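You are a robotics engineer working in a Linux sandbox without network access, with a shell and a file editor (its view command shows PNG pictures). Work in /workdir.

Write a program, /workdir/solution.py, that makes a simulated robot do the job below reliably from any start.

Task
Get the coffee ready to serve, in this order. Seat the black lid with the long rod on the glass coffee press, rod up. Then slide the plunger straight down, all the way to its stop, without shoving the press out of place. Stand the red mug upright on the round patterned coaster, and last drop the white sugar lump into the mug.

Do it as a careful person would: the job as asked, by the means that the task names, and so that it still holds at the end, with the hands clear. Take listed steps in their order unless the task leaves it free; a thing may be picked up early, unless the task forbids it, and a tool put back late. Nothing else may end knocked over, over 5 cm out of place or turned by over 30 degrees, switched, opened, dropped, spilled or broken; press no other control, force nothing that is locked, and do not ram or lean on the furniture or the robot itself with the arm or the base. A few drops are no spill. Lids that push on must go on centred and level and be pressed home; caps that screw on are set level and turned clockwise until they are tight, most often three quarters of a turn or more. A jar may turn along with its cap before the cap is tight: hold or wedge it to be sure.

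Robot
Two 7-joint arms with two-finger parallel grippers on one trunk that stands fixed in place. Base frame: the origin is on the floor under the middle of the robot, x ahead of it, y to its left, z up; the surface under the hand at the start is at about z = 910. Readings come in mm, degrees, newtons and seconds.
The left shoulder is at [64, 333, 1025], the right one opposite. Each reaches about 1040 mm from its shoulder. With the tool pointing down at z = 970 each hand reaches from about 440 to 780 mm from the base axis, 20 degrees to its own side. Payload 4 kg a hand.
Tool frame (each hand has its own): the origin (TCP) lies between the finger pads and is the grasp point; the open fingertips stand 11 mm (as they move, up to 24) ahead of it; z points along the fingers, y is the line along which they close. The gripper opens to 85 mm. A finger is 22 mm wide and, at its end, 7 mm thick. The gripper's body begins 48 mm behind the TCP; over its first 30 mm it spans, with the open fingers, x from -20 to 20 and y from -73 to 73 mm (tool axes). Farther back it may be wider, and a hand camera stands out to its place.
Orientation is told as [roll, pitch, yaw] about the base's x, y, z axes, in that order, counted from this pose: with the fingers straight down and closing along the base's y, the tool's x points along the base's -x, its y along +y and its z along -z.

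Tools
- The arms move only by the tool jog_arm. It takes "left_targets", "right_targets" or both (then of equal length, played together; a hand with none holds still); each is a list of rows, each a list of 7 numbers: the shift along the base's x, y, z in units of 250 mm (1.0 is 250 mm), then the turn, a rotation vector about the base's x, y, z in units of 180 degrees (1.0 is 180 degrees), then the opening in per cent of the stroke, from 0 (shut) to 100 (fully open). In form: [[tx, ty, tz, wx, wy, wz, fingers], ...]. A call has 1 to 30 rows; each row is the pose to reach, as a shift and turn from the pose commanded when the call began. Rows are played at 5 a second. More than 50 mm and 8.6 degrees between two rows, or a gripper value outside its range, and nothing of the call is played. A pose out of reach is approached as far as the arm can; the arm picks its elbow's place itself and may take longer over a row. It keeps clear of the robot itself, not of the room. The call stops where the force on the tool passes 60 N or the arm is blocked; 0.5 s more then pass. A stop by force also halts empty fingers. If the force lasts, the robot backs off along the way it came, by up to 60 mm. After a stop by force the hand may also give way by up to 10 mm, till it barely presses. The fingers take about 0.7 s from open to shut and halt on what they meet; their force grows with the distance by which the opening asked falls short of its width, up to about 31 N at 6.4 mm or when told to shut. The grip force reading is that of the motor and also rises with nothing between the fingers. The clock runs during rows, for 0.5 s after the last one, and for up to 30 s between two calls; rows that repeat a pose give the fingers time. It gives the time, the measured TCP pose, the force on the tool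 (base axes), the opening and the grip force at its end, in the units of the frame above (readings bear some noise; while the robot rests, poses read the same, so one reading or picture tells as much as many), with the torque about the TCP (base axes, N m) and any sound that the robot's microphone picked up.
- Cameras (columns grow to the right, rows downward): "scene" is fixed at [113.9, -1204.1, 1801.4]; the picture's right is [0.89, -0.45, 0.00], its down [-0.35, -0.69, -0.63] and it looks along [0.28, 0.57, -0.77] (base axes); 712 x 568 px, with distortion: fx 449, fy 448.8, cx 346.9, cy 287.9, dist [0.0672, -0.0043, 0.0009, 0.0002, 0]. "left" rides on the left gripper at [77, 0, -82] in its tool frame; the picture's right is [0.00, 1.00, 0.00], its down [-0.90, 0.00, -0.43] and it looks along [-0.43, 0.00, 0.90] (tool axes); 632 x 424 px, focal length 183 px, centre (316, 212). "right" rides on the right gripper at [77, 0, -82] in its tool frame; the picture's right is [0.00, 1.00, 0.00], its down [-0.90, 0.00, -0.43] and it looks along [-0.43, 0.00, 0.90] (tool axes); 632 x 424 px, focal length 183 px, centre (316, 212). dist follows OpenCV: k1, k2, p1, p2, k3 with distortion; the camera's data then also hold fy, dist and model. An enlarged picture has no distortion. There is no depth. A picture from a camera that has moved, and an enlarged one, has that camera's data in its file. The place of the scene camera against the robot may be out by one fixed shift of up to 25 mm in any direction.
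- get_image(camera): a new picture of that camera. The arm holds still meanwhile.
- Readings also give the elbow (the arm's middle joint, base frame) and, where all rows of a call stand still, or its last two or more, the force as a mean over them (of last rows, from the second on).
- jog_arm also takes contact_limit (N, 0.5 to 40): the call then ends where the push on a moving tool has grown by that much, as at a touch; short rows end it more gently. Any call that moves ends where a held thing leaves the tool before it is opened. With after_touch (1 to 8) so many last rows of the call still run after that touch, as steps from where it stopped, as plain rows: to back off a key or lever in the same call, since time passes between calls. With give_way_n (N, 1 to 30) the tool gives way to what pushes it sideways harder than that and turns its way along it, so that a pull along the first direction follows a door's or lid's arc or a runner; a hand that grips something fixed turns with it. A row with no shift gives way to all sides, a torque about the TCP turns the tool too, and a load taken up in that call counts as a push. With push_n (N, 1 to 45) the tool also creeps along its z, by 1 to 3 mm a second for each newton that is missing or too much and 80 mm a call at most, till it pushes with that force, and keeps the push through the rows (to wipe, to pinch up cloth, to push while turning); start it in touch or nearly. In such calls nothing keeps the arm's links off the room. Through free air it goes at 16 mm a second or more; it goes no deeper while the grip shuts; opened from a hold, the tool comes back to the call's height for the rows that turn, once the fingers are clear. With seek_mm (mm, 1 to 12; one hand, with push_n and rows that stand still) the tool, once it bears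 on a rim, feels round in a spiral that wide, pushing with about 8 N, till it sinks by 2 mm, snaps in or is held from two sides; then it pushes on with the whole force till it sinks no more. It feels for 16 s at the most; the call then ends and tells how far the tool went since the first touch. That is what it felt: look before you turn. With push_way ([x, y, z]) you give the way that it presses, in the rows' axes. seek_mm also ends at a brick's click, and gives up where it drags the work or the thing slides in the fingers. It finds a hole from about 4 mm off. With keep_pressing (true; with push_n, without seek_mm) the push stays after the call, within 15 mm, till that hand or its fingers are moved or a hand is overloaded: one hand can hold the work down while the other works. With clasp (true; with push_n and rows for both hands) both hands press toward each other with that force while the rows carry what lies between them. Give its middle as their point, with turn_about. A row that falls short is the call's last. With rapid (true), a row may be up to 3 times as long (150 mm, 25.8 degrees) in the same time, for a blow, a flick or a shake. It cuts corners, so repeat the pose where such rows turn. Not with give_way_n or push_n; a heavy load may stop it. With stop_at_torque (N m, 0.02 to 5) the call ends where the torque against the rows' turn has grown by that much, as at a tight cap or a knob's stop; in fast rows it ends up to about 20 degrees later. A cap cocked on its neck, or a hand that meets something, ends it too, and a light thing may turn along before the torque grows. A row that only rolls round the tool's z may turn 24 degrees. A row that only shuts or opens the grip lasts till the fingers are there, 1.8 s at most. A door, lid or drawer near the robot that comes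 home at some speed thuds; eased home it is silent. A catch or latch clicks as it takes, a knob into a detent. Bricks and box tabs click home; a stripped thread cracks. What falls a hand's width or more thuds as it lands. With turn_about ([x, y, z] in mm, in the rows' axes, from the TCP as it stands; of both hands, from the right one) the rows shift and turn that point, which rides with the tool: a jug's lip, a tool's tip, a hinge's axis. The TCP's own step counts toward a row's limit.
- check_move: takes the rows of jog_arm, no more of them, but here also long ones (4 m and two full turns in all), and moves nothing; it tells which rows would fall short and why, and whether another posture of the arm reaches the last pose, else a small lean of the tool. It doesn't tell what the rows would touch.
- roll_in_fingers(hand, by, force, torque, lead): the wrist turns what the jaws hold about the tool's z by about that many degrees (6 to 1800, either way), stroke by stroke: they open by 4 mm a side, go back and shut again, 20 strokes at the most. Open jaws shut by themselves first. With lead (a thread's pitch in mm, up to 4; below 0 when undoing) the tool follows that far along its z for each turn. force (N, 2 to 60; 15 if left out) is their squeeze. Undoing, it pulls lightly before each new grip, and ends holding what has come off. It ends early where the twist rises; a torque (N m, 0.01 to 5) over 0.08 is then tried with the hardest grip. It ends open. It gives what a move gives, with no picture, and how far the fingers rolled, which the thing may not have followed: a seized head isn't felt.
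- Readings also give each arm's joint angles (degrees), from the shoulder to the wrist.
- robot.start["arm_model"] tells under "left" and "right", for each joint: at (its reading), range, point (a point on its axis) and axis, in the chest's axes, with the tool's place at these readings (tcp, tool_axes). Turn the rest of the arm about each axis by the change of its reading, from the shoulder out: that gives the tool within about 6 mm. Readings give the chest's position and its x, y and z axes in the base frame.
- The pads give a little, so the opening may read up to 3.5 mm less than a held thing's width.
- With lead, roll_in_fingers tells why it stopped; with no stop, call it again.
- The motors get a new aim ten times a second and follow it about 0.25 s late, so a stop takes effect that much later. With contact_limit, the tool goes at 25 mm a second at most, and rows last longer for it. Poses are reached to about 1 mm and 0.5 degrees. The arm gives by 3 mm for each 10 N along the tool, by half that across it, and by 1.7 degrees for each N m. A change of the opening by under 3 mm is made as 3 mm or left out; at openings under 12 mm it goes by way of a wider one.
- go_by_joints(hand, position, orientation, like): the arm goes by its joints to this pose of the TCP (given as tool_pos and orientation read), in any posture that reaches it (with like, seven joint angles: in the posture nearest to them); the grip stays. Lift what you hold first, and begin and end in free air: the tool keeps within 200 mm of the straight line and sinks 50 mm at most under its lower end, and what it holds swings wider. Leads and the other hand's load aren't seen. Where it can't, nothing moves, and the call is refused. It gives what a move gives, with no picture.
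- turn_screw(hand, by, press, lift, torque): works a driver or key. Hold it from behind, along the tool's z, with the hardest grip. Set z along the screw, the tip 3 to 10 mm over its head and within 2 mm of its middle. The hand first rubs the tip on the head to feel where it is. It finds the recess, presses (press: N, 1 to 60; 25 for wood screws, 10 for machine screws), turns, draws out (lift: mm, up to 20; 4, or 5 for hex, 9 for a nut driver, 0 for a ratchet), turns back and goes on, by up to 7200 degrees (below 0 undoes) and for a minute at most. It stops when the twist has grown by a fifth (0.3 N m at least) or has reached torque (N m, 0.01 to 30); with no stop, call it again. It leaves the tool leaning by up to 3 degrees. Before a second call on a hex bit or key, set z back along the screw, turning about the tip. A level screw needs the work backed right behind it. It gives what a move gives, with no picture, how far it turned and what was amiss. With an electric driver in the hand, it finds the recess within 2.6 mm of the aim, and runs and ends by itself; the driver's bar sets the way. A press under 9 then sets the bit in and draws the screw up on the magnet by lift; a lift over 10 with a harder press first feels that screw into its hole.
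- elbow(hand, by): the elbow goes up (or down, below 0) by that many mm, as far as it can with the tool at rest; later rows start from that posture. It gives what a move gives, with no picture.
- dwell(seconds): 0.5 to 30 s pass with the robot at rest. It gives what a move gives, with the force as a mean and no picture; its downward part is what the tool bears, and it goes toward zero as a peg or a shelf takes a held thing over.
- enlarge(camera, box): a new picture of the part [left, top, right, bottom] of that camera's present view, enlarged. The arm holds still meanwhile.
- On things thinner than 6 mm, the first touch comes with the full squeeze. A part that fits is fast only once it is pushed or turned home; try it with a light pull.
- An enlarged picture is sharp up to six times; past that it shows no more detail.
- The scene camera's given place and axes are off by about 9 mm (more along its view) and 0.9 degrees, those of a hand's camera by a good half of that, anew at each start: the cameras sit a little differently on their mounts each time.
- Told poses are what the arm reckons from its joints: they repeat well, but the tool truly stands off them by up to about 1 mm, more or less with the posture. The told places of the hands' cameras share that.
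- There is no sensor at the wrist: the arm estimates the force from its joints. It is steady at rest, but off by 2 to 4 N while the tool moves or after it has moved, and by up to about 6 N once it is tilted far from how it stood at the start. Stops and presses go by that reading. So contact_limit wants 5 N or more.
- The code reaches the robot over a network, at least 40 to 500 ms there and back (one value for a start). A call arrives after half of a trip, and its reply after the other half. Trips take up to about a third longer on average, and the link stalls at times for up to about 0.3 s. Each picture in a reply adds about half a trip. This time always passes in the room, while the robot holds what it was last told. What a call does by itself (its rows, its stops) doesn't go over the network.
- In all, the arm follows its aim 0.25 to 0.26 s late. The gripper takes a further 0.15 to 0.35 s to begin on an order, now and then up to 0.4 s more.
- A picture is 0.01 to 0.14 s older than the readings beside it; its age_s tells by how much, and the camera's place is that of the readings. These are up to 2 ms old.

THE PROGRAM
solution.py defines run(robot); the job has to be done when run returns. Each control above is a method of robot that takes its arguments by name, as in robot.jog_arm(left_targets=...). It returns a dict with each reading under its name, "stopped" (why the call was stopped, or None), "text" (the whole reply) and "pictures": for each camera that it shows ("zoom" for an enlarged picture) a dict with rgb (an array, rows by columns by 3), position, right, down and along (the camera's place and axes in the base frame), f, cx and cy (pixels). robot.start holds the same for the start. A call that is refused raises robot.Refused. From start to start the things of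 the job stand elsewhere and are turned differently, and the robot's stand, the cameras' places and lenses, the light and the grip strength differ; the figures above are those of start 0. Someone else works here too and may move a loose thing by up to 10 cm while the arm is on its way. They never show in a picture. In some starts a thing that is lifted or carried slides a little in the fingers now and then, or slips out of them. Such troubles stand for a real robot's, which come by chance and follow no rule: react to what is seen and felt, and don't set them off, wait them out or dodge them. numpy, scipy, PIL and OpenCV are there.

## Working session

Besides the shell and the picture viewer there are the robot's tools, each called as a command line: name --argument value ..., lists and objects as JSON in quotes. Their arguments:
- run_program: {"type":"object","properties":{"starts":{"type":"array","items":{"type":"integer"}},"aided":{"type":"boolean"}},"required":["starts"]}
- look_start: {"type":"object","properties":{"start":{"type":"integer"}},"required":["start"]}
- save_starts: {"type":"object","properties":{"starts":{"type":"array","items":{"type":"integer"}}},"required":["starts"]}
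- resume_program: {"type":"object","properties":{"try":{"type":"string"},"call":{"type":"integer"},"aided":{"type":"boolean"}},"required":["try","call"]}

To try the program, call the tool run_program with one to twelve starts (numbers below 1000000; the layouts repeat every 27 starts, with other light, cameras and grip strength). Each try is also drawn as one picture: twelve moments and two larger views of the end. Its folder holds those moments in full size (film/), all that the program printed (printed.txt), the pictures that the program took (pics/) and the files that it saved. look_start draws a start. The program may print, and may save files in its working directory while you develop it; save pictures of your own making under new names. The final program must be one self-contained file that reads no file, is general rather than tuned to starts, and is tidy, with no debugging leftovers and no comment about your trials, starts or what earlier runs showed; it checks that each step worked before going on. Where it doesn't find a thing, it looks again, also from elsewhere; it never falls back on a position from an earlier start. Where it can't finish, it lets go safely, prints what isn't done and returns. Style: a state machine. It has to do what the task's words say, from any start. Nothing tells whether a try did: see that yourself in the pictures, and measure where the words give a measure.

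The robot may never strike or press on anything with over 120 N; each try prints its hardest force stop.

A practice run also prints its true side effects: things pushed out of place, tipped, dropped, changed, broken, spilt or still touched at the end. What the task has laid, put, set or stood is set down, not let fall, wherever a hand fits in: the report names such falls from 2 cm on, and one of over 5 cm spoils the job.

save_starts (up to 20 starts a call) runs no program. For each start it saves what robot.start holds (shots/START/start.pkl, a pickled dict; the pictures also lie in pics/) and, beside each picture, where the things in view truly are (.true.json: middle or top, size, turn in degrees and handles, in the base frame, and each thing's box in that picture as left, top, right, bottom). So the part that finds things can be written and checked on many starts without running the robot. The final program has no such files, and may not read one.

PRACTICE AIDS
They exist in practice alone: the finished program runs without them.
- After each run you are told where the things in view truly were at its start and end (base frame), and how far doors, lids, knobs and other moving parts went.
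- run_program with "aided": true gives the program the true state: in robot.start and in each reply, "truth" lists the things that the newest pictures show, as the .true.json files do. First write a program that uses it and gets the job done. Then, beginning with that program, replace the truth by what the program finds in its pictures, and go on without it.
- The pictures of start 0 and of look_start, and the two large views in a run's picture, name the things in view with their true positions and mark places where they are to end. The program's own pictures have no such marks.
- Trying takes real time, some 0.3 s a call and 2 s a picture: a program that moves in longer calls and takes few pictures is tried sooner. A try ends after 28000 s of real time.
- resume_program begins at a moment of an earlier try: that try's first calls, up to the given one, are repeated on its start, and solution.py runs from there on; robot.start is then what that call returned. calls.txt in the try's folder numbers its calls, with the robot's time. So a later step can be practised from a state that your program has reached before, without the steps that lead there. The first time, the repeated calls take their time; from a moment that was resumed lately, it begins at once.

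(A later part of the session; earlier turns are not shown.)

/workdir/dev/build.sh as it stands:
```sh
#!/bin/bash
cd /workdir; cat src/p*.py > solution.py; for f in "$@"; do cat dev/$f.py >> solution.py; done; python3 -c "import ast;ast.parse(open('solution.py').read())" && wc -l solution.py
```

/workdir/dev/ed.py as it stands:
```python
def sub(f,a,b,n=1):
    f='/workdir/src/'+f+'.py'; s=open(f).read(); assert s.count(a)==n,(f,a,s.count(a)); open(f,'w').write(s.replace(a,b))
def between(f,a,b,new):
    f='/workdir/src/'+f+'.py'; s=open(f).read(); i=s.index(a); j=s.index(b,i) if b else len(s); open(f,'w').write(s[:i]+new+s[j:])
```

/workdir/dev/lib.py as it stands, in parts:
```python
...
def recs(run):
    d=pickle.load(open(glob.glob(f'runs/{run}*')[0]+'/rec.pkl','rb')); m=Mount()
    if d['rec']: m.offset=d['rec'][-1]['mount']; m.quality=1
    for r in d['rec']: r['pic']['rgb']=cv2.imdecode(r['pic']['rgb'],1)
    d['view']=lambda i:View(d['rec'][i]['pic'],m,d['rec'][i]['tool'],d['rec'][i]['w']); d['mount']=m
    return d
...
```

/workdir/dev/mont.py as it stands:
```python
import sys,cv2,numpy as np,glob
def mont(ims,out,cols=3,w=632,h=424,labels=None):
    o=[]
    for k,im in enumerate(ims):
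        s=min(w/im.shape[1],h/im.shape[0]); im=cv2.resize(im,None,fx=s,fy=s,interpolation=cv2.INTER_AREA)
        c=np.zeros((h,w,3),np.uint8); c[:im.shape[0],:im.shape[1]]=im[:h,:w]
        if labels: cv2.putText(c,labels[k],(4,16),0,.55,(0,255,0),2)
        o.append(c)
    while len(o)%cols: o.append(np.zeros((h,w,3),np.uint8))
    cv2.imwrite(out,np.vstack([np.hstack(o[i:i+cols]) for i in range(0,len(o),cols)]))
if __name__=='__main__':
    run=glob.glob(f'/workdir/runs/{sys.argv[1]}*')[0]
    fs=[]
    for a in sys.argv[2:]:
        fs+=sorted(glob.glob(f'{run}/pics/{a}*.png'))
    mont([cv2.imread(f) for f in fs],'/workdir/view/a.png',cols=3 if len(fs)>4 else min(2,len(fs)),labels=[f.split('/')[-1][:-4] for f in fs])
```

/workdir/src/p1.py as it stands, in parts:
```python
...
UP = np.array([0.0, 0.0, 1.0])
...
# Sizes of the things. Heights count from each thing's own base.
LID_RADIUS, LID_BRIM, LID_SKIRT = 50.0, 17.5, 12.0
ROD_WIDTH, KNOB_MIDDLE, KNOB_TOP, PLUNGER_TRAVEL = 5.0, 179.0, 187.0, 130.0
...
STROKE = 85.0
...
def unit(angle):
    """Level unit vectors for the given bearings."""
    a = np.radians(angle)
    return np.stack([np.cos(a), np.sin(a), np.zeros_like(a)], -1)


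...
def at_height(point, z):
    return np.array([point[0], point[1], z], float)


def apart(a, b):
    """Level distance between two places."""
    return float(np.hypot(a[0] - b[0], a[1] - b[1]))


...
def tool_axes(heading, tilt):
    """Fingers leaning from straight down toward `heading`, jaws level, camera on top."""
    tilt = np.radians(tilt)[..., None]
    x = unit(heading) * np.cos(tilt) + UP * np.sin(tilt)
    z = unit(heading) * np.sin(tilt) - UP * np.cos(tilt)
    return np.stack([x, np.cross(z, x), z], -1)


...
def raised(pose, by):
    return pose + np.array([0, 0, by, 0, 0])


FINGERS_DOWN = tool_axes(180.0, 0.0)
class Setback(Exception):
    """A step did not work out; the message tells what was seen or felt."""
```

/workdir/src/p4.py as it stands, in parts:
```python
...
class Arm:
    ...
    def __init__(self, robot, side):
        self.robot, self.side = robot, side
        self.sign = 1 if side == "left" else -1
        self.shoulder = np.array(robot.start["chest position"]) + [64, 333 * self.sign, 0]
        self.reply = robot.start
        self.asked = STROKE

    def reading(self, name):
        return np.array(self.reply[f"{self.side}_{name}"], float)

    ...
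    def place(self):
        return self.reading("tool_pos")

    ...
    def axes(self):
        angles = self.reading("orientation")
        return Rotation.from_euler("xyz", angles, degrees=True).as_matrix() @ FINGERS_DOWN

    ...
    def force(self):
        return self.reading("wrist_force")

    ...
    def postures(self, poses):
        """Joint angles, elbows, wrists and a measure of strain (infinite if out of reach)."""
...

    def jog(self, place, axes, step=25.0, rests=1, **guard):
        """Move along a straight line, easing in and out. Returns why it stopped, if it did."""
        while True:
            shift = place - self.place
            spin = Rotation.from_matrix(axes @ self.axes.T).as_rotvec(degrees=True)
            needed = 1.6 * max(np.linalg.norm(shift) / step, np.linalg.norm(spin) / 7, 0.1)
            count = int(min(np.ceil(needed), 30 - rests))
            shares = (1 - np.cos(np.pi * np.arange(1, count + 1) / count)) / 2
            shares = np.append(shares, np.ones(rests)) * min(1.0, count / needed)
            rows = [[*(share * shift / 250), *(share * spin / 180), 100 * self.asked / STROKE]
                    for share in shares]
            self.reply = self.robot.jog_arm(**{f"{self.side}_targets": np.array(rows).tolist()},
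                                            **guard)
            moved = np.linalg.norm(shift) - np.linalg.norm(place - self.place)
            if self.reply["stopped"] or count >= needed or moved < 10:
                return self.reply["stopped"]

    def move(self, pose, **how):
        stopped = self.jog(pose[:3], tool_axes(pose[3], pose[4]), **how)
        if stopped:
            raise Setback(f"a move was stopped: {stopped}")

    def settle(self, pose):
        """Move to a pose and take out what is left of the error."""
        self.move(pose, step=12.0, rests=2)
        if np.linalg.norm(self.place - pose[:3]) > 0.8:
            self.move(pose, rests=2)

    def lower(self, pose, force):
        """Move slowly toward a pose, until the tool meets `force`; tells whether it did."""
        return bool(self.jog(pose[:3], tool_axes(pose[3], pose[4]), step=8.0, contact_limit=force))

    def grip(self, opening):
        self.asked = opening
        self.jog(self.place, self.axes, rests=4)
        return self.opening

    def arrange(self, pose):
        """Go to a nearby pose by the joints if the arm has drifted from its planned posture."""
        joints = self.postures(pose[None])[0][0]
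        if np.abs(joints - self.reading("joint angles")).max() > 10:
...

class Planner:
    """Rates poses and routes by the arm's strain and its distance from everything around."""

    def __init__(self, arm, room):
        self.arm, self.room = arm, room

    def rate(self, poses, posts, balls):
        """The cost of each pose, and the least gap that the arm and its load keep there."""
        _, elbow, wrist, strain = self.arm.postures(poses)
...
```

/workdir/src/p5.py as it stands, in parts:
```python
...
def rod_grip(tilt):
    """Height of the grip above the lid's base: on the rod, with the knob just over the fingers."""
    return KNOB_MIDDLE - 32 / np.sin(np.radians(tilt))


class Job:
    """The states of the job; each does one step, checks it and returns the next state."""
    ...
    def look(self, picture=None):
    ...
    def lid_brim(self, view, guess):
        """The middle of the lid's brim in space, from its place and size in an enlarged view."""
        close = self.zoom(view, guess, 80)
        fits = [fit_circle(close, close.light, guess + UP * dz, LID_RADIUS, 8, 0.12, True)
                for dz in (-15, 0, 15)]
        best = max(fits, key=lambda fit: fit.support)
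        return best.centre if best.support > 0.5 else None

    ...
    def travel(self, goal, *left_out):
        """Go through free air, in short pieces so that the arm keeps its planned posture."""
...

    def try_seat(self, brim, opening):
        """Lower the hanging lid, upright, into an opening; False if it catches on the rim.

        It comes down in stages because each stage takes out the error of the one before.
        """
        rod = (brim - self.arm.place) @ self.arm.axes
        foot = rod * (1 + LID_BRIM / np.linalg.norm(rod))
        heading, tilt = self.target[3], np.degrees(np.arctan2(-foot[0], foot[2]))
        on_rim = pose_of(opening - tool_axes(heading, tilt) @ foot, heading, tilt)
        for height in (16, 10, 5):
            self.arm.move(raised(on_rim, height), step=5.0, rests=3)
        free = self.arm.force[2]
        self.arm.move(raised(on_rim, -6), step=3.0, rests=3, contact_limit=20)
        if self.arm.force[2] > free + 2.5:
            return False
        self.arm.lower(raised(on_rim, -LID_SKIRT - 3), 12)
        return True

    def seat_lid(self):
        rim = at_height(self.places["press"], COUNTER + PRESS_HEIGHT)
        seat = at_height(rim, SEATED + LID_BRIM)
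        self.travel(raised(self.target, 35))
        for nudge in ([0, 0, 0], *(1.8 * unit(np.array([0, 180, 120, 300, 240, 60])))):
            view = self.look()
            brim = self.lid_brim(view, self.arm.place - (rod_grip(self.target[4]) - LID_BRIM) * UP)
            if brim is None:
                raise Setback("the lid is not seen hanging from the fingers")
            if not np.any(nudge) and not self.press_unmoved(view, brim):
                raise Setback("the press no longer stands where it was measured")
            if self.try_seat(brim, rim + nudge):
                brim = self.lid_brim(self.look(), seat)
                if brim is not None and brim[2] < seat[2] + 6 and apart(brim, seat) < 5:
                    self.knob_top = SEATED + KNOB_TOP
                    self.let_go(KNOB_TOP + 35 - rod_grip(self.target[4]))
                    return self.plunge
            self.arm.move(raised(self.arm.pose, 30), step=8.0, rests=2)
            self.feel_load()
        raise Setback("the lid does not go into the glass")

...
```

```bash
cd /workdir && sed -n '/== place_mug/,/== recover/p' runs/015_start3/log.txt | cut -c1-150 | head -40; grep -h "passed its" runs/015*/log.txt; sed -n '/== pick_sugar/,$p' runs/015_start1/log.txt | cut -c1-150 | sed 's/ q \[[^]]*\]//'
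```

```text
194 == place_mug
194 route [ 763.9  291.9 1009.7   56.8   52.1] [ 763.9  291.9 1010.    56.8   52.1] [ 794.2  341.4 1010.     0.7   52. ] [ 794.2  341.4 1010.     0.7 
195     jog [ 763.9  291.8 1009.6] F [ 1.  0. -5.] w 80.4 q [ 37  52  34  59  27  61 -86]  
198     jog [ 779.2  317.2 1010.8] F [ 1.  1. -4.] w 80.4 q [ 32  39  30  85  37  24 -73]  
200     go_ [ 779.1  316.6 1010.1] F [ 0.  1. -5.] w 80.4 q [ 38  41  41  85  21  21 -60]  
202     jog [ 794.1  341.6 1009.3] F [ 0.  0. -5.] w 80.4 q [ -5  34  -5  91  30   4 -28]  
204     go_ [ 794.1  341.8 1009.6] F [ 0.  0. -6.] w 80.4 q [-3 33 -2 91  9  4 -8]  
206     jog [ 794.6  340.5 1009.6] F [ 1.  1. -5.] w 80.4 q [-2 33 -1 91  9  4 -8]  
207     jog [ 793.8  342.1 1010.1] F [ 0.  0. -4.] w 80.4 q [-3 33 -2 91  9  4 -8]  
207 pic 24 [ 793.8  342.1 1010.1    0.8   52. ] f183 q0.95
207 measure coaster True [955.9 343.8 910. ] err [-1.1  0.8]
207 route [ 793.8  342.1 1010.1    0.8   52. ] [ 955.9  343.8 1010.     0.7   52. ]
211     jog [ 955.7  343.4 1010.2] F [-0.  1. -6.] w 79.5 q [-3 55 -6 47  8 26 -4]  
212     jog [ 956.3  344.2 1009.5] F [-0.  1. -6.] w 79.5 q [-3 55 -6 47  8 26 -4]  
212 pic 25 [ 956.3  344.2 1009.5    0.4   52. ] f183 q0.95
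214     jog [ 955.   344.  1006.4] F [ 0.  0. -5.] w 79.5 q [-3 55 -6 48  8 26 -4]  
215     jog [ 954.8  343.7 1005.3] F [-0.  1. -5.] w 79.5 q [-3 55 -6 48  8 25 -5]  
217     jog [955.4 343.3 996. ] F [0. 0. 1.] w 79.5 q [-3 56 -5 49  8 23 -5] 7 
220     jog [955.5 343.3 996.1] F [-0.  0. -4.] w 85.2 q [-3 56 -5 49  8 24 -5]  
222     jog [ 955.2  343.3 1044.2] F [ 0.  0. -2.] w 85.2 q [-3 54 -6 44  8 31 -4]  
222 pic 26 [ 955.2  343.3 1044.2    0.9   52.2] f183 q0.95
222 measure mug False [955.9 343.8 910. ] err None
222 SETBACK the mug is not seen upright on the coaster
222 == recover
294     jog [ 512.8 -294.  1146.4] F [-5. -0.  3.] w 0.0 q [ -4  -5  -1 104 -14  46  24] 40 stopped in row 4 (right hand): the force on the tool passed its limit at 63 N (the readings are from after the stop); the commanded pose is now the measured one
194 == pick_sugar
194 route [ 706.8  320.8 1029.8   -0.9   35. ] [ 633.   416.5 1033.6    8.4   25. ]
197     jog [ 632.1  417.  1033.3] F [-1. -3.  1.] w 85.3  
198     jog [ 633.5  415.9 1034.1] F [-2. -2.  2.] w 85.3  
199     jog [ 633.1  417.4 1033.1] F [-1. -3.  2.] w 85.3  
199 pic 28 [ 633.1  417.4 1033.1    8.5   25. ] f183 q0.98
199 pic 29 [ 633.1  417.4 1033.1    8.5   25. ] f1004 q0.98
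199 measure sugar True [669.1 423.8 910. ] err [ 0.1 -0.2]
202     jog [ 633.2  417.4 1033.2] F [-1. -3.  2.] w 41.6  
202 route [ 633.2  417.4 1033.2    8.5   25.1] [ 664.5  421.7 1007.8   24.    15. ]
204     jog [ 664.1  420.6 1008.1] F [-1. -0.  2.] w 41.6  
205     jog [ 665.   422.3 1008.1] F [-2. -2.  3.] w 41.6  
206     jog [ 664.7  421.3 1007. ] F [-1. -1.  2.] w 41.6  
206 pic 30 [ 664.7  421.3 1007.    24.3   14.9] f183 q0.98
206 pic 31 [ 664.7  421.3 1007.    24.3   14.9] f870 q0.98
206 measure sugar True [669.5 423.5 910. ] err [ 0.5 -0.5]
209     jog [664.4 421.9 968.3] F [-1. -3. -1.] w 41.6  
210     jog [665.3 421.4 967.3] F [-1.  0.  2.] w 41.6  
211     jog [664.7 421.4 968. ] F [ 0. -2.  2.] w 41.6  
214     jog [664.7 421.4 937.2] F [ 0. -1.  0.] w 41.6 8 
215     jog [665.1 421.3 938.5] F [-1. -2.  2.] w 41.6  
217     jog [665.  421.3 938.4] F [-1. -2.  2.] w 16.0  
219     jog [664.7 420.8 967.7] F [-1. -3.  2.] w 16.0  
219 == drop_sugar
219 route [664.7 420.8 967.7  24.2  14.8] [ 786.   359.1 1071.8    9.1   26.9] [ 806.3  348.8 1071.8    6.5   28.9] [ 866.9  318.  1071.8   -1.1   35.
222     jog [ 785.8  359.9 1071.5] F [-1. -0.  3.] w 16.0  
224     jog [ 806.2  347.7 1071.9] F [-0. -2.  3.] w 16.0  
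225     jog [ 866.6  319.1 1071.7] F [-1. -2.  4.] w 16.0  
226     jog [ 866.8  317.9 1071.7] F [-1. -4.  1.] w 16.0  
226 pic 32 [ 866.8  317.9 1071.7   -0.8   34.8] f183 q0.98
226 measure mug True [873.1 317.7 910. ] err [-0.4  0.1]
230     jog [ 867.3  317.7 1009.3] F [-0. -3.  4.] w 16.0 7 
232     jog [ 867.3  317.7 1009.1] F [-1. -2.  4.] w 25.6  
235     jog [ 866.9  317.8 1071.5] F [-2. -1.  2.] w 25.6  
235 == check
237     jog [ 866.8  317.9 1071.5] F [-2. -0.  2.] w 85.3  
237 route [ 866.8  317.9 1071.5   -1.1   35.1] [ 876.3  317.7 1087.9   -1.1   45. ]
238     jog [ 876.6  317.1 1088.5] F [-1. -3.  3.] w 85.3  
240     jog [ 876.5  318.  1088.2] F [-1. -3.  3.] w 85.3  
240 pic 33 [ 876.5  318.  1088.2   -1.1   45.4] f183 q0.98
240 pic 34 [ 876.5  318.  1088.2   -1.1   45.4] f1089 q0.98
240 cpu 18.385054127
```

```bash
cd /workdir && grep -n "" runs/015_start0/calls.txt | sed -n '62,76p' | cut -c1-150; cat > solution.py <<'E'
import numpy as np
from scipy.spatial.transform import Rotation as R
def run(robot):
    side='right'
    def pose(r):
        p=np.array(r[side+'_tool_pos']); M=R.from_euler('xyz',r[side+'_orientation'],degrees=True).as_matrix(); return p,M
    p0,M0=pose(robot.start); foot=M0.T@np.array([0,0,-125.])
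    def go(d,n=3,rests=3,tag='',**k):
        d=np.array(d,float); s=list((1-np.cos(np.pi*np.arange(1,n+1)/n))/2)+[1]*rests
        r=robot.jog_arm(right_targets=[[*(x*d/250),0,0,0,0] for x in s],**k); p,M=pose(r)
        print(tag,d,'tcp',(p-p0).round(1),'foot',(p+M@foot-p0-[0,0,-125]).round(1),np.round(r[side+'_joint angles'],1),np.round(r[side+'_wrist_force'],1))
    go([0,0,30],6)
    for i in range(7): go([0,0,-5])
    go([0,0,35],6)
    for i in range(7): go([0,0,-5],contact_limit=20,tag='cl')
    for i in range(3): go([0,0,0])
    go([0,0,35],6)
    for i in range(3): go([0,0,-5])
    for i in range(3): go([.5,0,-2])
    for i in range(3): go([0,.5,-2])
    for i in range(3): go([-.5,-.5,-2])
E
```

```text
62:62 106.5 s get_image
63:63 106.8 s enlarge
64:64 108.8 s jog_arm
65:65 110.5 s jog_arm
66:66 112.1 s jog_arm
67:67 114.5 s jog_arm
68:68 116.7 s jog_arm
69:69 116.8 s get_image
70:70 117.1 s enlarge
71:71 119.3 s jog_arm
72:72 121.2 s jog_arm
73:73 122.8 s jog_arm
74:74 125.2 s jog_arm
75:75 127.4 s jog_arm
76:76 127.5 s get_image
```

resume_program --try "015_start0" --call 61

```text
start 0: the program ran to its end; ended at 167 s after 32 calls; force stops 0; side effects: cafetiere plunger is still touched; picture: runs/016_start0/film.png
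truly, at the start (base frame, mm): cafetiere lid middle [360.0, -643.0, 930.0], turned -15.0 degrees; cafetiere middle [527.0, -271.0, 992.0], turned 60.0 degrees; cafetiere plunger middle [360.0, -643.0, 1002.0], slid to 0.5 (shut 0.0, open 130.0); mug middle [466.0, -874.0, 955.0], turned 55.0 degrees; coaster middle [325.0, -995.0, 913.0], turned -62.0 degrees; sugar lump middle [306.0, -744.0, 916.0], turned 172.0 degrees; pepper mill head middle [638.0, -242.0, 1144.0], turned to 0.0 degrees (shut 0.0, open 360.0); spice jar middle [600.0, -193.0, 952.0], turned -90.0 degrees; pepper mill middle [638.0, -242.0, 1012.0], turned -90.0 degrees; radio volume knob middle [736.0, -201.0, 1206.0], turned to 0.0 degrees (shut 0.0, open 140.0); radio tuning knob middle [736.0, -263.0, 1206.0], turned to 0.0 degrees (shut 0.0, open 180.0); vinegar bottle middle [600.0, -502.0, 1042.0], turned -90.0 degrees; oil bottle middle [600.0, -427.0, 1005.0], turned -90.0 degrees
truly, at the end (base frame, mm): cafetiere lid middle [514.0, -292.0, 1115.0], turned 56.0 degrees; cafetiere middle [527.0, -271.0, 992.0], turned 60.0 degrees; cafetiere plunger middle [515.0, -291.0, 1188.0], slid to 0.3 (shut 0.0, open 130.0); mug middle [466.0, -874.0, 955.0], turned 55.0 degrees; coaster middle [325.0, -995.0, 913.0], turned -62.0 degrees; sugar lump middle [306.0, -744.0, 916.0], turned 172.0 degrees; pepper mill head middle [638.0, -242.0, 1144.0], turned to 0.0 degrees (shut 0.0, open 360.0); radio tuning knob middle [736.0, -263.0, 1206.0], turned to 0.0 degrees (shut 0.0, open 180.0); radio volume knob middle [736.0, -201.0, 1206.0], turned to 0.0 degrees (shut 0.0, open 140.0); pepper mill middle [638.0, -242.0, 1012.0], turned -90.0 degrees; radio middle [780.0, -232.0, 1235.0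], turned -90.0 degrees; spice jar middle [630.0, -362.0, 975.0], turned -90.0 degrees; oil bottle middle [600.0, -427.0, 1005.0], turned -90.0 degrees; recipe tin lid middle [785.0, -257.0, 1098.0], turned -90.0 degrees; spice jar middle [600.0, -193.0, 952.0], turned -90.0 degrees; vinegar bottle middle [600.0, -502.0, 1042.0], turned -90.0 degrees
truly, parts that move: cafetiere plunger slides from 0 (shut) to 130 (open) mm: 0.5 at the start, 0.3 to 0.5 on the way, 0.3 at the end; pepper mill head turns from 0 (shut) to 360 (open) degrees: 0 at the start, 0 to 0 on the way, 0 at the end; radio volume knob turns from 0 (shut) to 140 (open) degrees: 0 at the start, 0 to 0 on the way, 0 at the end; radio tuning knob turns from 0 (shut) to 180 (open) degrees: 0 at the start, 0 to 0 on the way, 0 at the end; pan drawer slides from 0 (shut) to 400 (open) mm: 0 at the start, 0 to 0 on the way, 0 at the end; narrow drawer slides from 0 (shut) to 400 (open) mm: 0 at the start, 0 to 0 on the way, 0 at the end
.1  0.6]
cl [ 0.  0. -5.] tcp [ 0.1 -0.1 15. ] foot [ 0.1 -0.1 15. ] [-10.   -4.7  -0.4  88.2 -24.   63.8  38.9] [-2.4 -0.3 -0.7]
cl [ 0.  0. -5.] tcp [ 0.3 -0.1 10.3] foot [ 0.3 -0.1 10.3] [-10.   -4.7  -0.3  89.2 -24.2  63.   39.4] [-1.6 -0.1 -0.5]
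cl [ 0.  0. -5.] tcp [0.1 0.1 5.3] foot [0.1 0.1 5.3] [ -9.9  -4.8  -0.3  90.2 -24.3  62.2  39.7] [-2.5  0.6  0.2]
cl [ 0.  0. -5.] tcp [0.2 0.  0.5] foot [0.2 0.  0.5] [ -9.9  -4.8  -0.3  91.1 -24.5  61.4  40.1] [-1.4  0.  -0.6]
cl [ 0.  0. -5.] tcp [-0.3  0.4 -4.8] foot [-0.3  0.4 -4.8] [ -9.9  -4.9  -0.3  92.2 -24.7  60.5  40.5] [-2.3 -0.8 -0.8]
 [0. 0. 0.] tcp [-0.3  0.4 -4.9] foot [-0.3  0.4 -4.9] [ -9.9  -4.9  -0.3  92.2 -24.7  60.5  40.5] [-2.3 -0.8 -0.8]
 [0. 0. 0.] tcp [-0.3  0.4 -4.9] foot [-0.3  0.4 -4.9] [ -9.9  -4.9  -0.3  92.2 -24.7  60.5  40.5] [-2.3 -0.8 -0.8]
 [0. 0. 0.] tcp [-0.3  0.4 -4.9] foot [-0.3  0.4 -4.9] [ -9.9  -4.9  -0.3  92.2 -24.7  60.5  40.5] [-2.2 -0.8 -0.8]
 [ 0.  0. 35.] tcp [-0.2 -0.2 30.2] foot [-0.2 -0.2 30.2] [ -9.9  -4.4  -0.2  85.3 -23.5  66.3  37.8] [-2.5 -0.4 -1.6]
 [ 0.  0. -5.] tcp [ 0.  -0.2 25.1] foot [ 0.  -0.2 25.1] [ -9.8  -4.5  -0.2  86.2 -23.6  65.5  38.1] [-1.8 -1.  -0.2]
 [ 0.  0. -5.] tcp [ 0.  -0.2 19.8] foot [ 0.  -0.2 19.8] [ -9.8  -4.6  -0.2  87.4 -23.8  64.6  38.6] [-1.3 -0.2  0.7]
 [ 0.  0. -5.] tcp [ 0.3 -0.5 15. ] foot [ 0.3 -0.5 15. ] [ -9.8  -4.6  -0.2  88.2 -24.   63.8  38.9] [-1.2  0.2  0.3]
 [ 0.5  0.  -2. ] tcp [ 0.5 -0.3 13.2] foot [ 0.5 -0.3 13.2] [ -9.8  -4.7  -0.1  88.6 -24.   63.5  39.1] [-1.6 -0.7  0.2]
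 [ 0.5  0.  -2. ] tcp [ 0.8 -0.4 10.9] foot [ 0.8 -0.4 10.9] [ -9.8  -4.7  -0.1  89.  -24.1  63.1  39.3] [-1.4 -1.3 -0.3]
 [ 0.5  0.  -2. ] tcp [ 1.  -0.5  9.3] foot [ 1.  -0.5  9.3] [ -9.8  -4.6  -0.1  89.3 -24.2  62.9  39.4] [-1.4 -1.5 -0.3]
 [ 0.   0.5 -2. ] tcp [1.5 0.3 7. ] foot [1.5 0.3 7. ] [ -9.7  -4.6  -0.2  89.7 -24.2  62.4  39.4] [-1.7 -0.3 -0.3]
 [ 0.   0.5 -2. ] tcp [1.6 0.4 5.2] foot [1.6 0.4 5.2] [ -9.7  -4.6  -0.2  90.  -24.3  62.1  39.6] [-2.3 -0.3 -0.9]
 [ 0.   0.5 -2. ] tcp [1.2 1.7 2.9] foot [1.2 1.7 2.9] [ -9.6  -4.7  -0.4  90.5 -24.2  61.6  39.5] [-1.9  0.2 -1.2]
 [-0.5 -0.5 -2. ] tcp [1.1 0.6 1. ] foot [1.1 0.6 1. ] [ -9.7  -4.7  -0.2  90.9 -24.4  61.4  39.9] [-1.8  0.6 -0.1]
 [-0.5 -0.5 -2. ] tcp [-0.1  0.2 -0.8] foot [-0.1  0.2 -0.8] [ -9.7  -4.9  -0.2  91.3 -24.5  61.2  40.2] [-1.3  0.5 -0.4]
 [-0.5 -0.5 -2. ] tcp [-0.1  0.3 -2.8] foot [-0.1  0.3 -2.8] [ -9.7  -4.9  -0.1  91.7 -24.6  60.8  40.3] [-1.5  1.3  0.4]
```

```bash
cd /workdir && head -12 runs/016_start0/printed.txt | cut -c1-140
```

```text
 [ 0.  0. 30.] tcp [-0.3  0.2 29.8] foot [-0.3  0.2 29.8] [-10.2  -4.4  -0.6  85.3 -23.5  66.3  37.8] [-1.3 -0.1 -2.4]
 [ 0.  0. -5.] tcp [-0.3  0.1 25. ] foot [-0.3  0.1 25. ] [-10.2  -4.5  -0.6  86.3 -23.6  65.5  38.1] [-2.1 -0.2 -0.2]
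 [ 0.  0. -5.] tcp [ 0.3  0.2 20. ] foot [ 0.3  0.2 20. ] [-10.2  -4.5  -0.6  87.2 -23.8  64.6  38.5] [-1.7 -0.6  0. ]
 [ 0.  0. -5.] tcp [ 0.2  0.  14.6] foot [ 0.2  0.  14.6] [-10.2  -4.7  -0.6  88.3 -24.   63.8  38.9] [-2.4  0.4  0.7]
 [ 0.  0. -5.] tcp [ 0.4  0.  10.1] foot [ 0.4  0.  10.1] [-10.2  -4.7  -0.5  89.2 -24.2  63.   39.3] [-2.   0.  -0.3]
 [ 0.  0. -5.] tcp [-0.2  0.4  5.2] foot [-0.2  0.4  5.2] [-10.1  -4.8  -0.6  90.2 -24.3  62.2  39.7] [-1.5 -0.4 -0.1]
 [ 0.  0. -5.] tcp [-0.5  0.   0.4] foot [-0.5  0.   0.4] [-10.1  -4.9  -0.5  91.2 -24.6  61.4  40.2] [-2.7  0.5 -0.5]
 [ 0.  0. -5.] tcp [ 0.  -0.3 -4.9] foot [ 0.  -0.3 -4.9] [-10.1  -4.9  -0.4  92.1 -24.8  60.5  40.7] [-1.5 -2.1 -0.3]
 [ 0.  0. 35.] tcp [ 0.  -0.3 29.8] foot [ 0.  -0.3 29.8] [-10.1  -4.4  -0.4  85.3 -23.5  66.3  37.8] [-2.  -0.4 -1.8]
cl [ 0.  0. -5.] tcp [ 0.  -0.3 25. ] foot [ 0.  -0.3 25. ] [-10.   -4.5  -0.4  86.3 -23.7  65.5  38.2] [-2.7 -0.2 -0.3]
cl [ 0.  0. -5.] tcp [-0.4  0.1 20. ] foot [-0.4  0.1 20. ] [-10.   -4.6  -0.4  87.3 -23.8  64.6  38.5] [-2.3 -0.1  0.6]
cl [ 0.  0. -5.] tcp [ 0.1 -0.1 15. ] foot [ 0.1 -0.1 15. ] [-10.   -4.7  -0.4  88.2 -24.   63.8  38.9] [-2.4 -0.3 -0.7]
```

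```bash
cd /workdir
cat > /tmp/a.py <<'E'
exec(open('dev/lib.py').read())
ims=[]
for run in('015_start0','015_start1'):
    d=recs(run); n=len(d['rec'])
    for i in (n-8,n-3,n-1):
        ims.append(d['rec'][i]['pic']['rgb'][...,::-1]); print(ims[-1].shape)
mont([cv2.resize(i,(474,318)) for i in ims],'view/a.png',3)
E
python3 /tmp/a.py
```

```text
(424, 632, 3)
(424, 632, 3)
(424, 632, 3)
(424, 632, 3)
(424, 632, 3)
(424, 632, 3)
```

View /workdir/view/a.png

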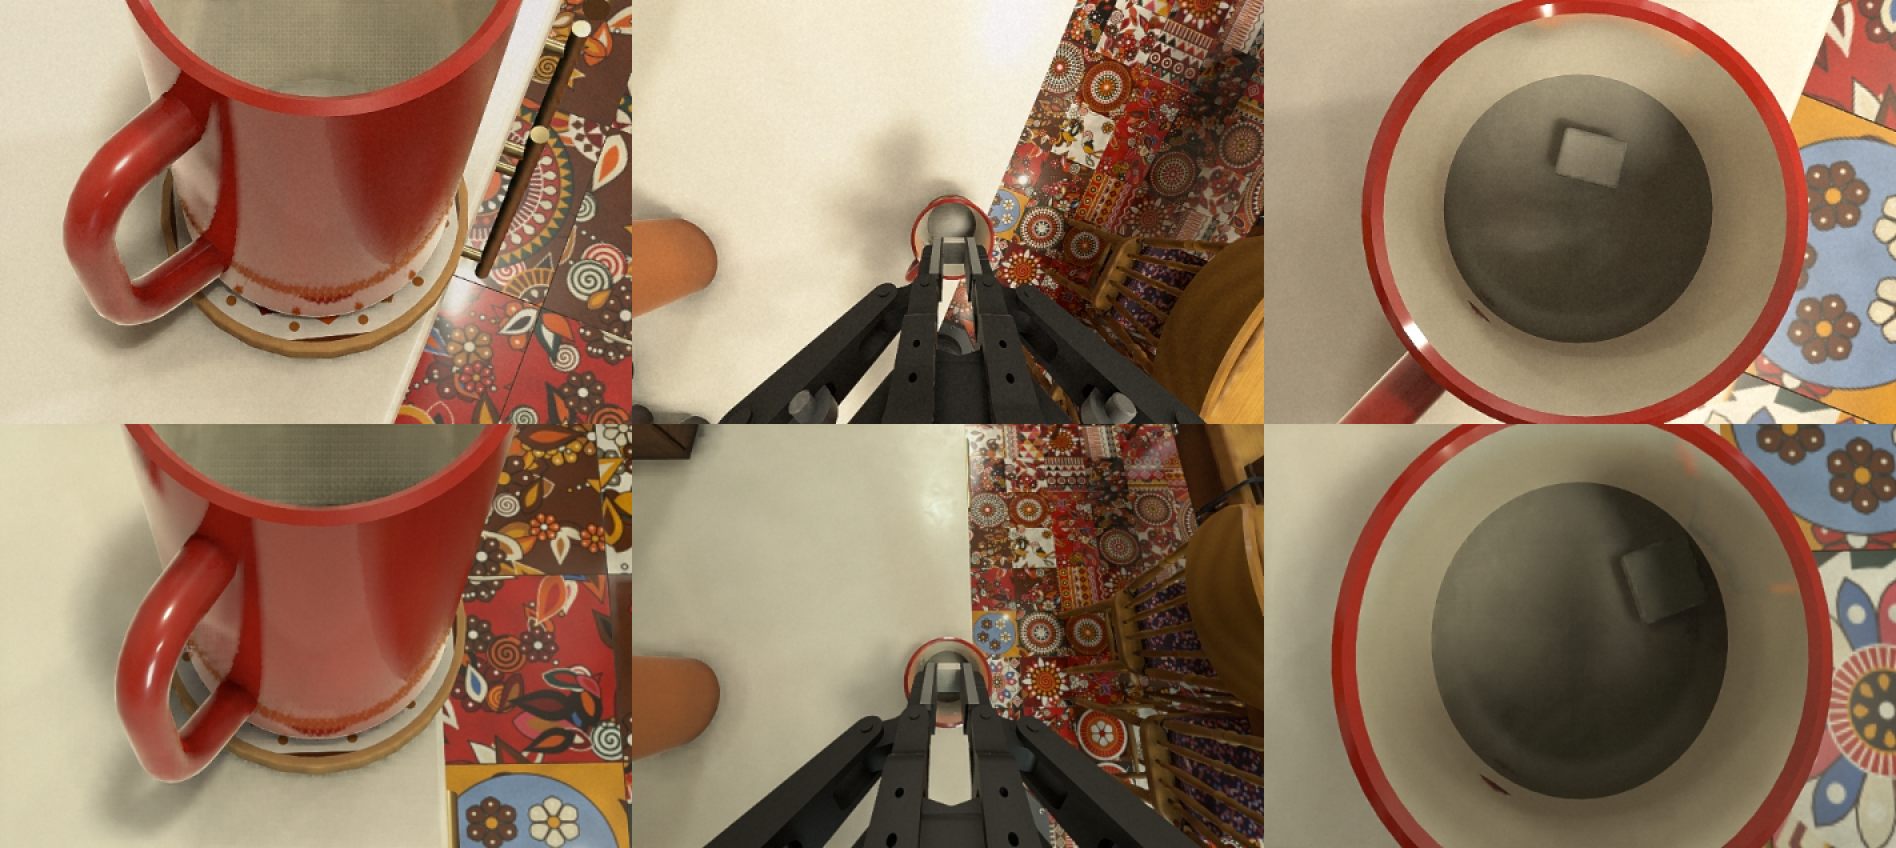

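```bash
cd /workdir && python3 - <<'E'
exec(open('dev/ed.py').read())
sub('p4','''        self.asked = STROKE

''','''        self.asked = STROKE       # the opening last asked for
        self.aim = self.place     # the place last asked for; the rows of a move count from it

''')
between('p4','    def jog(','class Planner','''    def jog(self, place, axes, step=25.0, rests=1, **guard):
        """Move along a straight line, easing in and out. Returns why it stopped, if it did."""
        while True:
            shift = place - self.aim
            spin = Rotation.from_matrix(axes @ self.axes.T).as_rotvec(degrees=True)
            spin *= np.linalg.norm(spin) > 0.8    # a smaller turn only adds its own error
            needed = 1.6 * max(np.linalg.norm(shift) / step, np.linalg.norm(spin) / 7, 0.1)
            count = int(min(np.ceil(needed), 30 - rests))
            shares = (1 - np.cos(np.pi * np.arange(1, count + 1) / count)) / 2
            shares = np.append(shares, np.ones(rests)) * min(1.0, count / needed)
            rows = [[*(share * shift / 250), *(share * spin / 180), 100 * self.asked / STROKE]
                    for share in shares]
            self.reply = self.robot.jog_arm(**{f"{self.side}_targets": np.array(rows).tolist()},
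                                            **guard)
            self.note_aim(self.aim + shares[-1] * shift)
            moved = np.linalg.norm(shift) - np.linalg.norm(place - self.place)
            if self.reply["stopped"] or count >= needed or moved < 10:
                return self.reply["stopped"]

    def note_aim(self, aim):
        """Each move ends a little off its aim by chance; only a large or steady miss is real."""
        miss = self.place - aim
        real = self.reply["stopped"] or np.linalg.norm(miss) > 1.5
        self.aim = aim + miss * (1.0 if real else 0.3)

    def move(self, pose, **how):
        stopped = self.jog(pose[:3], tool_axes(pose[3], pose[4]), **how)
        if stopped:
            raise Setback(f"a move was stopped: {stopped}")

    def settle(self, pose):
        """Move to a pose and take out what is left of the error."""
        self.move(pose, step=12.0, rests=2)
        if np.linalg.norm(self.aim - pose[:3]) > 0.8:
            self.move(pose, rests=2)

    def lower(self, place, force):
        """Shift slowly toward a place, until the tool meets `force`; tells whether it did."""
        return bool(self.jog(place[:3], self.axes, step=8.0, rests=2, contact_limit=force))

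    def grip(self, opening):
        self.asked = opening
        self.jog(self.aim, self.axes, rests=4)
        return self.opening

    def arrange(self, pose):
        """Go to a nearby pose by the joints if the arm has drifted from its planned posture."""
        joints = self.postures(pose[None])[0][0]
        if np.abs(joints - self.reading("joint angles")).max() > 10:
            angles = Rotation.from_matrix(tool_axes(pose[3], pose[4]) @ FINGERS_DOWN.T)
            self.reply = self.robot.go_by_joints(
                hand=self.side, position=pose[:3].tolist(), like=joints.tolist(),
                orientation=angles.as_euler("xyz", degrees=True).tolist())
            self.note_aim(pose[:3])
            if self.reply["stopped"]:
                raise Setback(f"a move was stopped: {self.reply['stopped']}")


''')
between('p5','    def try_seat(','    def seat_lid(','''    def try_seat(self, brim, opening):
        """Lower the hanging lid into an opening; False if it catches on the rim."""
        rod = brim - self.arm.place
        on_rim = opening - rod * (1 + LID_BRIM / np.linalg.norm(rod))
        for height in (12, 7, 3):
            self.arm.jog(on_rim + height * UP, self.arm.axes, step=5.0, rests=3)
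        free = self.arm.force[2]
        self.arm.lower(on_rim - 6 * UP, 20)
        if self.arm.force[2] > free + 2.5:
            return False
        self.arm.lower(on_rim - (LID_SKIRT + 3) * UP, 12)
        return True

''')
sub('p1','50.0, 17.5, 12.0','50.0, 18.8, 12.0')
E
cat > dev/exp_seat.py <<'E'

def _seat(self):
    arm=self.arm; rim=at_height(self.places['press'],1075)
    self.travel(raised(self.target,35))
    out=open('exp.txt','w')
    def truth():
        r=self.robot.get_image(camera=arm.side); T={t['name']:t for t in r['truth']}
        return r['pictures'][arm.side],T
    for a,b in [(0,0),(0,0),(0,0),(0,0)]+[tuple((r*unit(t))[:2].round(1)) for r in (.6,1.1) for t in range(0,360,45)]:
        pic,T=truth(); view=self.look(pic)
        slid=T['cafetiere plunger']['now'] if 'cafetiere plunger' in T else 0
        brim=self.lid_brim(view,arm.place-(rod_grip(self.target[4])-LID_BRIM-(slid or 0))*UP)
        if brim is None: print('no brim',file=out); break
        rod=brim-arm.place; on=rim+[a,b,0]-rod*(1+LID_BRIM/np.linalg.norm(rod))
        for h in (12,7,3): arm.jog(on+h*UP,arm.axes,step=5.,rests=3)
        e0=arm.place-on; f=arm.force[2]; arm.lower(on-5*UP,20); e1=arm.place-on; F=arm.force[2]-f
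        pic,T=truth()
        print(a,b,'before',e0[:2]+[a,b],'after',e1+[a,b,0],'F',round(F,1),'lidz',T['cafetiere lid']['centre'][2]-1095,'slid',T.get('cafetiere plunger',{}).get('now'),'lean',round(np.degrees(apart(rod,[0,0])/rod[2]),1),file=out,flush=True)
        arm.jog(on+23*UP,arm.axes,step=8,rests=2)
    return None
Job.seat_lid=_seat
E
dev/build.sh exp_seat harness
```

```text
1356 solution.py
```

run_program --starts '[0,1]' --aided true

```text
start 0: the program ran to its end; ended at 126 s after 76 calls; force stops 0; side effects: cafetiere plunger is still touched; picture: runs/017_start0/film.png
truly, at the start (base frame, mm): cafetiere lid middle [360.0, -643.0, 930.0], turned -15.0 degrees; cafetiere middle [527.0, -271.0, 992.0], turned 60.0 degrees; cafetiere plunger middle [360.0, -643.0, 1002.0], slid to 0.5 (shut 0.0, open 130.0); mug middle [466.0, -874.0, 955.0], turned 55.0 degrees; coaster middle [325.0, -995.0, 913.0], turned -62.0 degrees; sugar lump middle [306.0, -744.0, 916.0], turned 172.0 degrees; pepper mill head middle [638.0, -242.0, 1144.0], turned to 0.0 degrees (shut 0.0, open 360.0); spice jar middle [600.0, -193.0, 952.0], turned -90.0 degrees; pepper mill middle [638.0, -242.0, 1012.0], turned -90.0 degrees; radio volume knob middle [736.0, -201.0, 1206.0], turned to 0.0 degrees (shut 0.0, open 140.0); radio tuning knob middle [736.0, -263.0, 1206.0], turned to 0.0 degrees (shut 0.0, open 180.0); vinegar bottle middle [600.0, -502.0, 1042.0], turned -90.0 degrees; oil bottle middle [600.0, -427.0, 1005.0], turned -90.0 degrees
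truly, at the end (base frame, mm): cafetiere lid middle [520.0, -289.0, 1120.0], turned 59.0 degrees; cafetiere middle [527.0, -271.0, 992.0], turned 60.0 degrees; cafetiere plunger middle [526.0, -286.0, 1186.0], slid to 5.7 (shut 0.0, open 130.0); mug middle [466.0, -874.0, 955.0], turned 55.0 degrees; coaster middle [325.0, -995.0, 913.0], turned -62.0 degrees; sugar lump middle [306.0, -744.0, 916.0], turned 172.0 degrees; pepper mill head middle [638.0, -242.0, 1144.0], turned to 0.0 degrees (shut 0.0, open 360.0); radio tuning knob middle [736.0, -263.0, 1206.0], turned to 0.0 degrees (shut 0.0, open 180.0); radio volume knob middle [736.0, -201.0, 1206.0], turned to 0.0 degrees (shut 0.0, open 140.0); pepper mill middle [638.0, -242.0, 1012.0], turned -90.0 degrees; radio middle [780.0, -232.0, 1235.0], turned -90.0 degrees; recipe tin lid middle [785.0, -257.0, 1098.0], turned -90.0 degrees; spice jar middle [630.0, -362.0, 975.0], turned -90.0 degrees; oil bottle middle [600.0, -427.0, 1005.0], turned -90.0 degrees; spice jar middle [600.0, -193.0, 952.0], turned -90.0 degrees; vinegar bottle middle [600.0, -502.0, 1042.0], turned -90.0 degrees
truly, parts that move: cafetiere plunger slides from 0 (shut) to 130 (open) mm: 0.5 at the start, 0.4 to 5.7 on the way, 5.7 at the end; pepper mill head turns from 0 (shut) to 360 (open) degrees: 0 at the start, 0 to 0 on the way, 0 at the end; radio volume knob turns from 0 (shut) to 140 (open) degrees: 0 at the start, 0 to 0 on the way, 0 at the end; radio tuning knob turns from 0 (shut) to 180 (open) degrees: 0 at the start, 0 to 0 on the way, 0 at the end; pan drawer slides from 0 (shut) to 400 (open) mm: 0 at the start, 0 to 0 on the way, 0 at the end; narrow drawer slides from 0 (shut) to 400 (open) mm: 0 at the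 start, 0 to 0 on the way, 0 at the end
Done

start 1: the program ran to its end; ended at 281 s after 220 calls; force stops 0; side effects: cafetiere plunger is still touched; picture: runs/017_start1/film.png
truly, at the start (base frame, mm): cafetiere lid middle [457.0, 365.0, 930.0], turned 50.0 degrees; cafetiere middle [321.0, 527.0, 992.0], turned 150.0 degrees; cafetiere plunger middle [457.0, 365.0, 1002.0], slid to 0.5 (shut 0.0, open 130.0); mug middle [888.0, 451.0, 955.0], turned 146.0 degrees; coaster middle [873.0, 319.0, 913.0], turned 91.0 degrees; sugar lump middle [669.0, 424.0, 916.0], turned 114.0 degrees; pepper mill head middle [292.0, 638.0, 1144.0], turned to 0.0 degrees (shut 0.0, open 360.0); pepper mill middle [292.0, 638.0, 1012.0], turned 0.0 degrees; radio tuning knob middle [313.0, 736.0, 1206.0], turned to 0.0 degrees (shut 0.0, open 180.0); radio volume knob middle [251.0, 736.0, 1206.0], turned to 0.0 degrees (shut 0.0, open 140.0); spice jar middle [243.0, 600.0, 952.0], turned 0.0 degrees; spice jar middle [412.0, 630.0, 975.0], turned 0.0 degrees; oil bottle middle [477.0, 600.0, 1005.0], turned 0.0 degrees; radio middle [282.0, 780.0, 1235.0], turned 0.0 degrees; recipe tin lid middle [307.0, 785.0, 1098.0], turned 0.0 degrees; vinegar bottle middle [552.0, 600.0, 1042.0], turned 0.0 degrees
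truly, at the end (base frame, mm): cafetiere lid middle [342.0, 515.0, 1118.0], turned 149.0 degrees; cafetiere middle [321.0, 527.0, 992.0], turned 150.0 degrees; cafetiere plunger middle [342.0, 514.0, 1183.0], slid to 7.8 (shut 0.0, open 130.0); mug middle [888.0, 451.0, 955.0], turned 146.0 degrees; coaster middle [873.0, 319.0, 913.0], turned 91.0 degrees; sugar lump middle [669.0, 424.0, 916.0], turned 114.0 degrees; pepper mill head middle [292.0, 638.0, 1144.0], turned to 0.0 degrees (shut 0.0, open 360.0); radio tuning knob middle [313.0, 736.0, 1206.0], turned to 0.0 degrees (shut 0.0, open 180.0); radio volume knob middle [251.0, 736.0, 1206.0], turned to 0.0 degrees (shut 0.0, open 140.0); pepper mill middle [292.0, 638.0, 1012.0], turned 0.0 degrees; radio middle [282.0, 780.0, 1235.0], turned 0.0 degrees; spice jar middle [412.0, 630.0, 975.0], turned 0.0 degrees; oil bottle middle [477.0, 600.0, 1005.0], turned 0.0 degrees; spice jar middle [243.0, 600.0, 952.0], turned 0.0 degrees; recipe tin lid middle [307.0, 785.0, 1098.0], turned 0.0 degrees; vinegar bottle middle [552.0, 600.0, 1042.0], turned 0.0 degrees
truly, parts that move: cafetiere plunger slides from 0 (shut) to 130 (open) mm: 0.5 at the start, 0 to 7.9 on the way, 7.8 at the end; pepper mill head turns from 0 (shut) to 360 (open) degrees: 0 at the start, 0 to 0 on the way, 0 at the end; radio tuning knob turns from 0 (shut) to 180 (open) degrees: 0 at the start, 0 to 0 on the way, 0 at the end; radio volume knob turns from 0 (shut) to 140 (open) degrees: 0 at the start, 0 to 0 on the way, 0 at the end; pan drawer slides from 0 (shut) to 400 (open) mm: 0 at the start, 0 to 0 on the way, 0 at the end; narrow drawer slides from 0 (shut) to 400 (open) mm: 0 at the start, 0 to 0 on the way, 0 at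 the end
Done
```

```bash
cd /workdir && for d in runs/017*; do echo $d; cat $d/exp.txt; done
```

```text
runs/017_start0
0 0 before [ 0.2 -0.3] after [-0.3  0.2 -5.6] F 0.1 lidz 32.0 slid 0.5 lean -2.4
0 0 before [ 0.1 -0.1] after [-1.1 -0.6 -1.4] F 4.0 lidz 4.0 slid 5.6 lean -10.4
no brim
runs/017_start1
0 0 before [ 0.7 -0.5] after [-0.3  0.  -5.3] F -0.2 lidz -5.0 slid 0.4 lean -0.3
0 0 before [-0.5 -0.5] after [ 0.6  0.  -5. ] F 1.6 lidz -5.0 slid 0.4 lean -0.3
0 0 before [ 0.4 -0.3] after [-0.3 -0.1 -5.3] F -0.4 lidz -6.0 slid 0.3 lean -0.3
0 0 before [0.2 0.3] after [-0.   0.  -4.9] F -1.2 lidz -5.0 slid 0.3 lean -1.2
0.6 0.0 before [ 0.9 -0.1] after [ 0.4 -0.2 -4.9] F 1.4 lidz -5.0 slid 0.2 lean -1.3
0.4 0.4 before [0.5 0.6] after [ 1.   0.3 -5.2] F -0.9 lidz -5.0 slid 0.2 lean -1.3
0.0 0.6 before [0.3 1. ] after [-0.6  0.3 -5. ] F -1.9 lidz -5.0 slid 0.2 lean -1.3
-0.4 0.4 before [-0.3  0.7] after [-0.3  0.3 -4.5] F -2.1 lidz -4.0 slid 0.1 lean -1.3
-0.6 0.0 before [-0.4 -0. ] after [-0.4 -0.  -5.2] F 0.5 lidz -5.0 slid 0.1 lean -1.3
-0.4 -0.4 before [-0.9 -0.2] after [-0.1 -0.7 -5. ] F -0.2 lidz -5.0 slid 0.0 lean -1.3
-0.0 -0.6 before [ 0.  -0.5] after [-0.4 -0.4 -5.1] F 0.8 lidz -5.0 slid -0.0 lean -1.3
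0.4 -0.4 before [ 0.7 -0.1] after [ 0.3 -0.1 -4.9] F -1.8 lidz -5.0 slid -0.0 lean -1.3
1.1 0.0 before [ 0.9 -0.1] after [ 0.8  0.2 -5.3] F 0.9 lidz -5.0 slid -0.0 lean -1.3
0.8 0.8 before [1.4 1.2] after [ 1.   0.4 -4.9] F 2.6 lidz -5.0 slid -0.0 lean -1.3
0.0 1.1 before [0.3 1.4] after [-0.   0.8 -3. ] F 5.5 lidz 0.0 slid 2.7 lean -1.3
-0.8 0.8 before [-0.7  0.5] after [-0.7  0.4 -2.8] F 3.3 lidz 0.0 slid 5.0 lean -1.3
-1.1 0.0 before [-1.7  0. ] after [-0.8 -0.2 -3.2] F 4.3 lidz 0.0 slid 7.9 lean -1.3
-0.8 -0.8 before [-0.9 -0.3] after [-1.2 -0.9 -4.7] F 0.7 lidz -5.0 slid 7.9 lean -1.4
-0.0 -1.1 before [-0.5 -1.6] after [ 0.2 -0.7 -5.1] F 1.7 lidz -5.0 slid 7.8 lean -1.4
0.8 -0.8 before [ 0.7 -0.7] after [ 0.8 -0.5 -5. ] F -2.2 lidz -5.0 slid 7.8 lean -1.4
```

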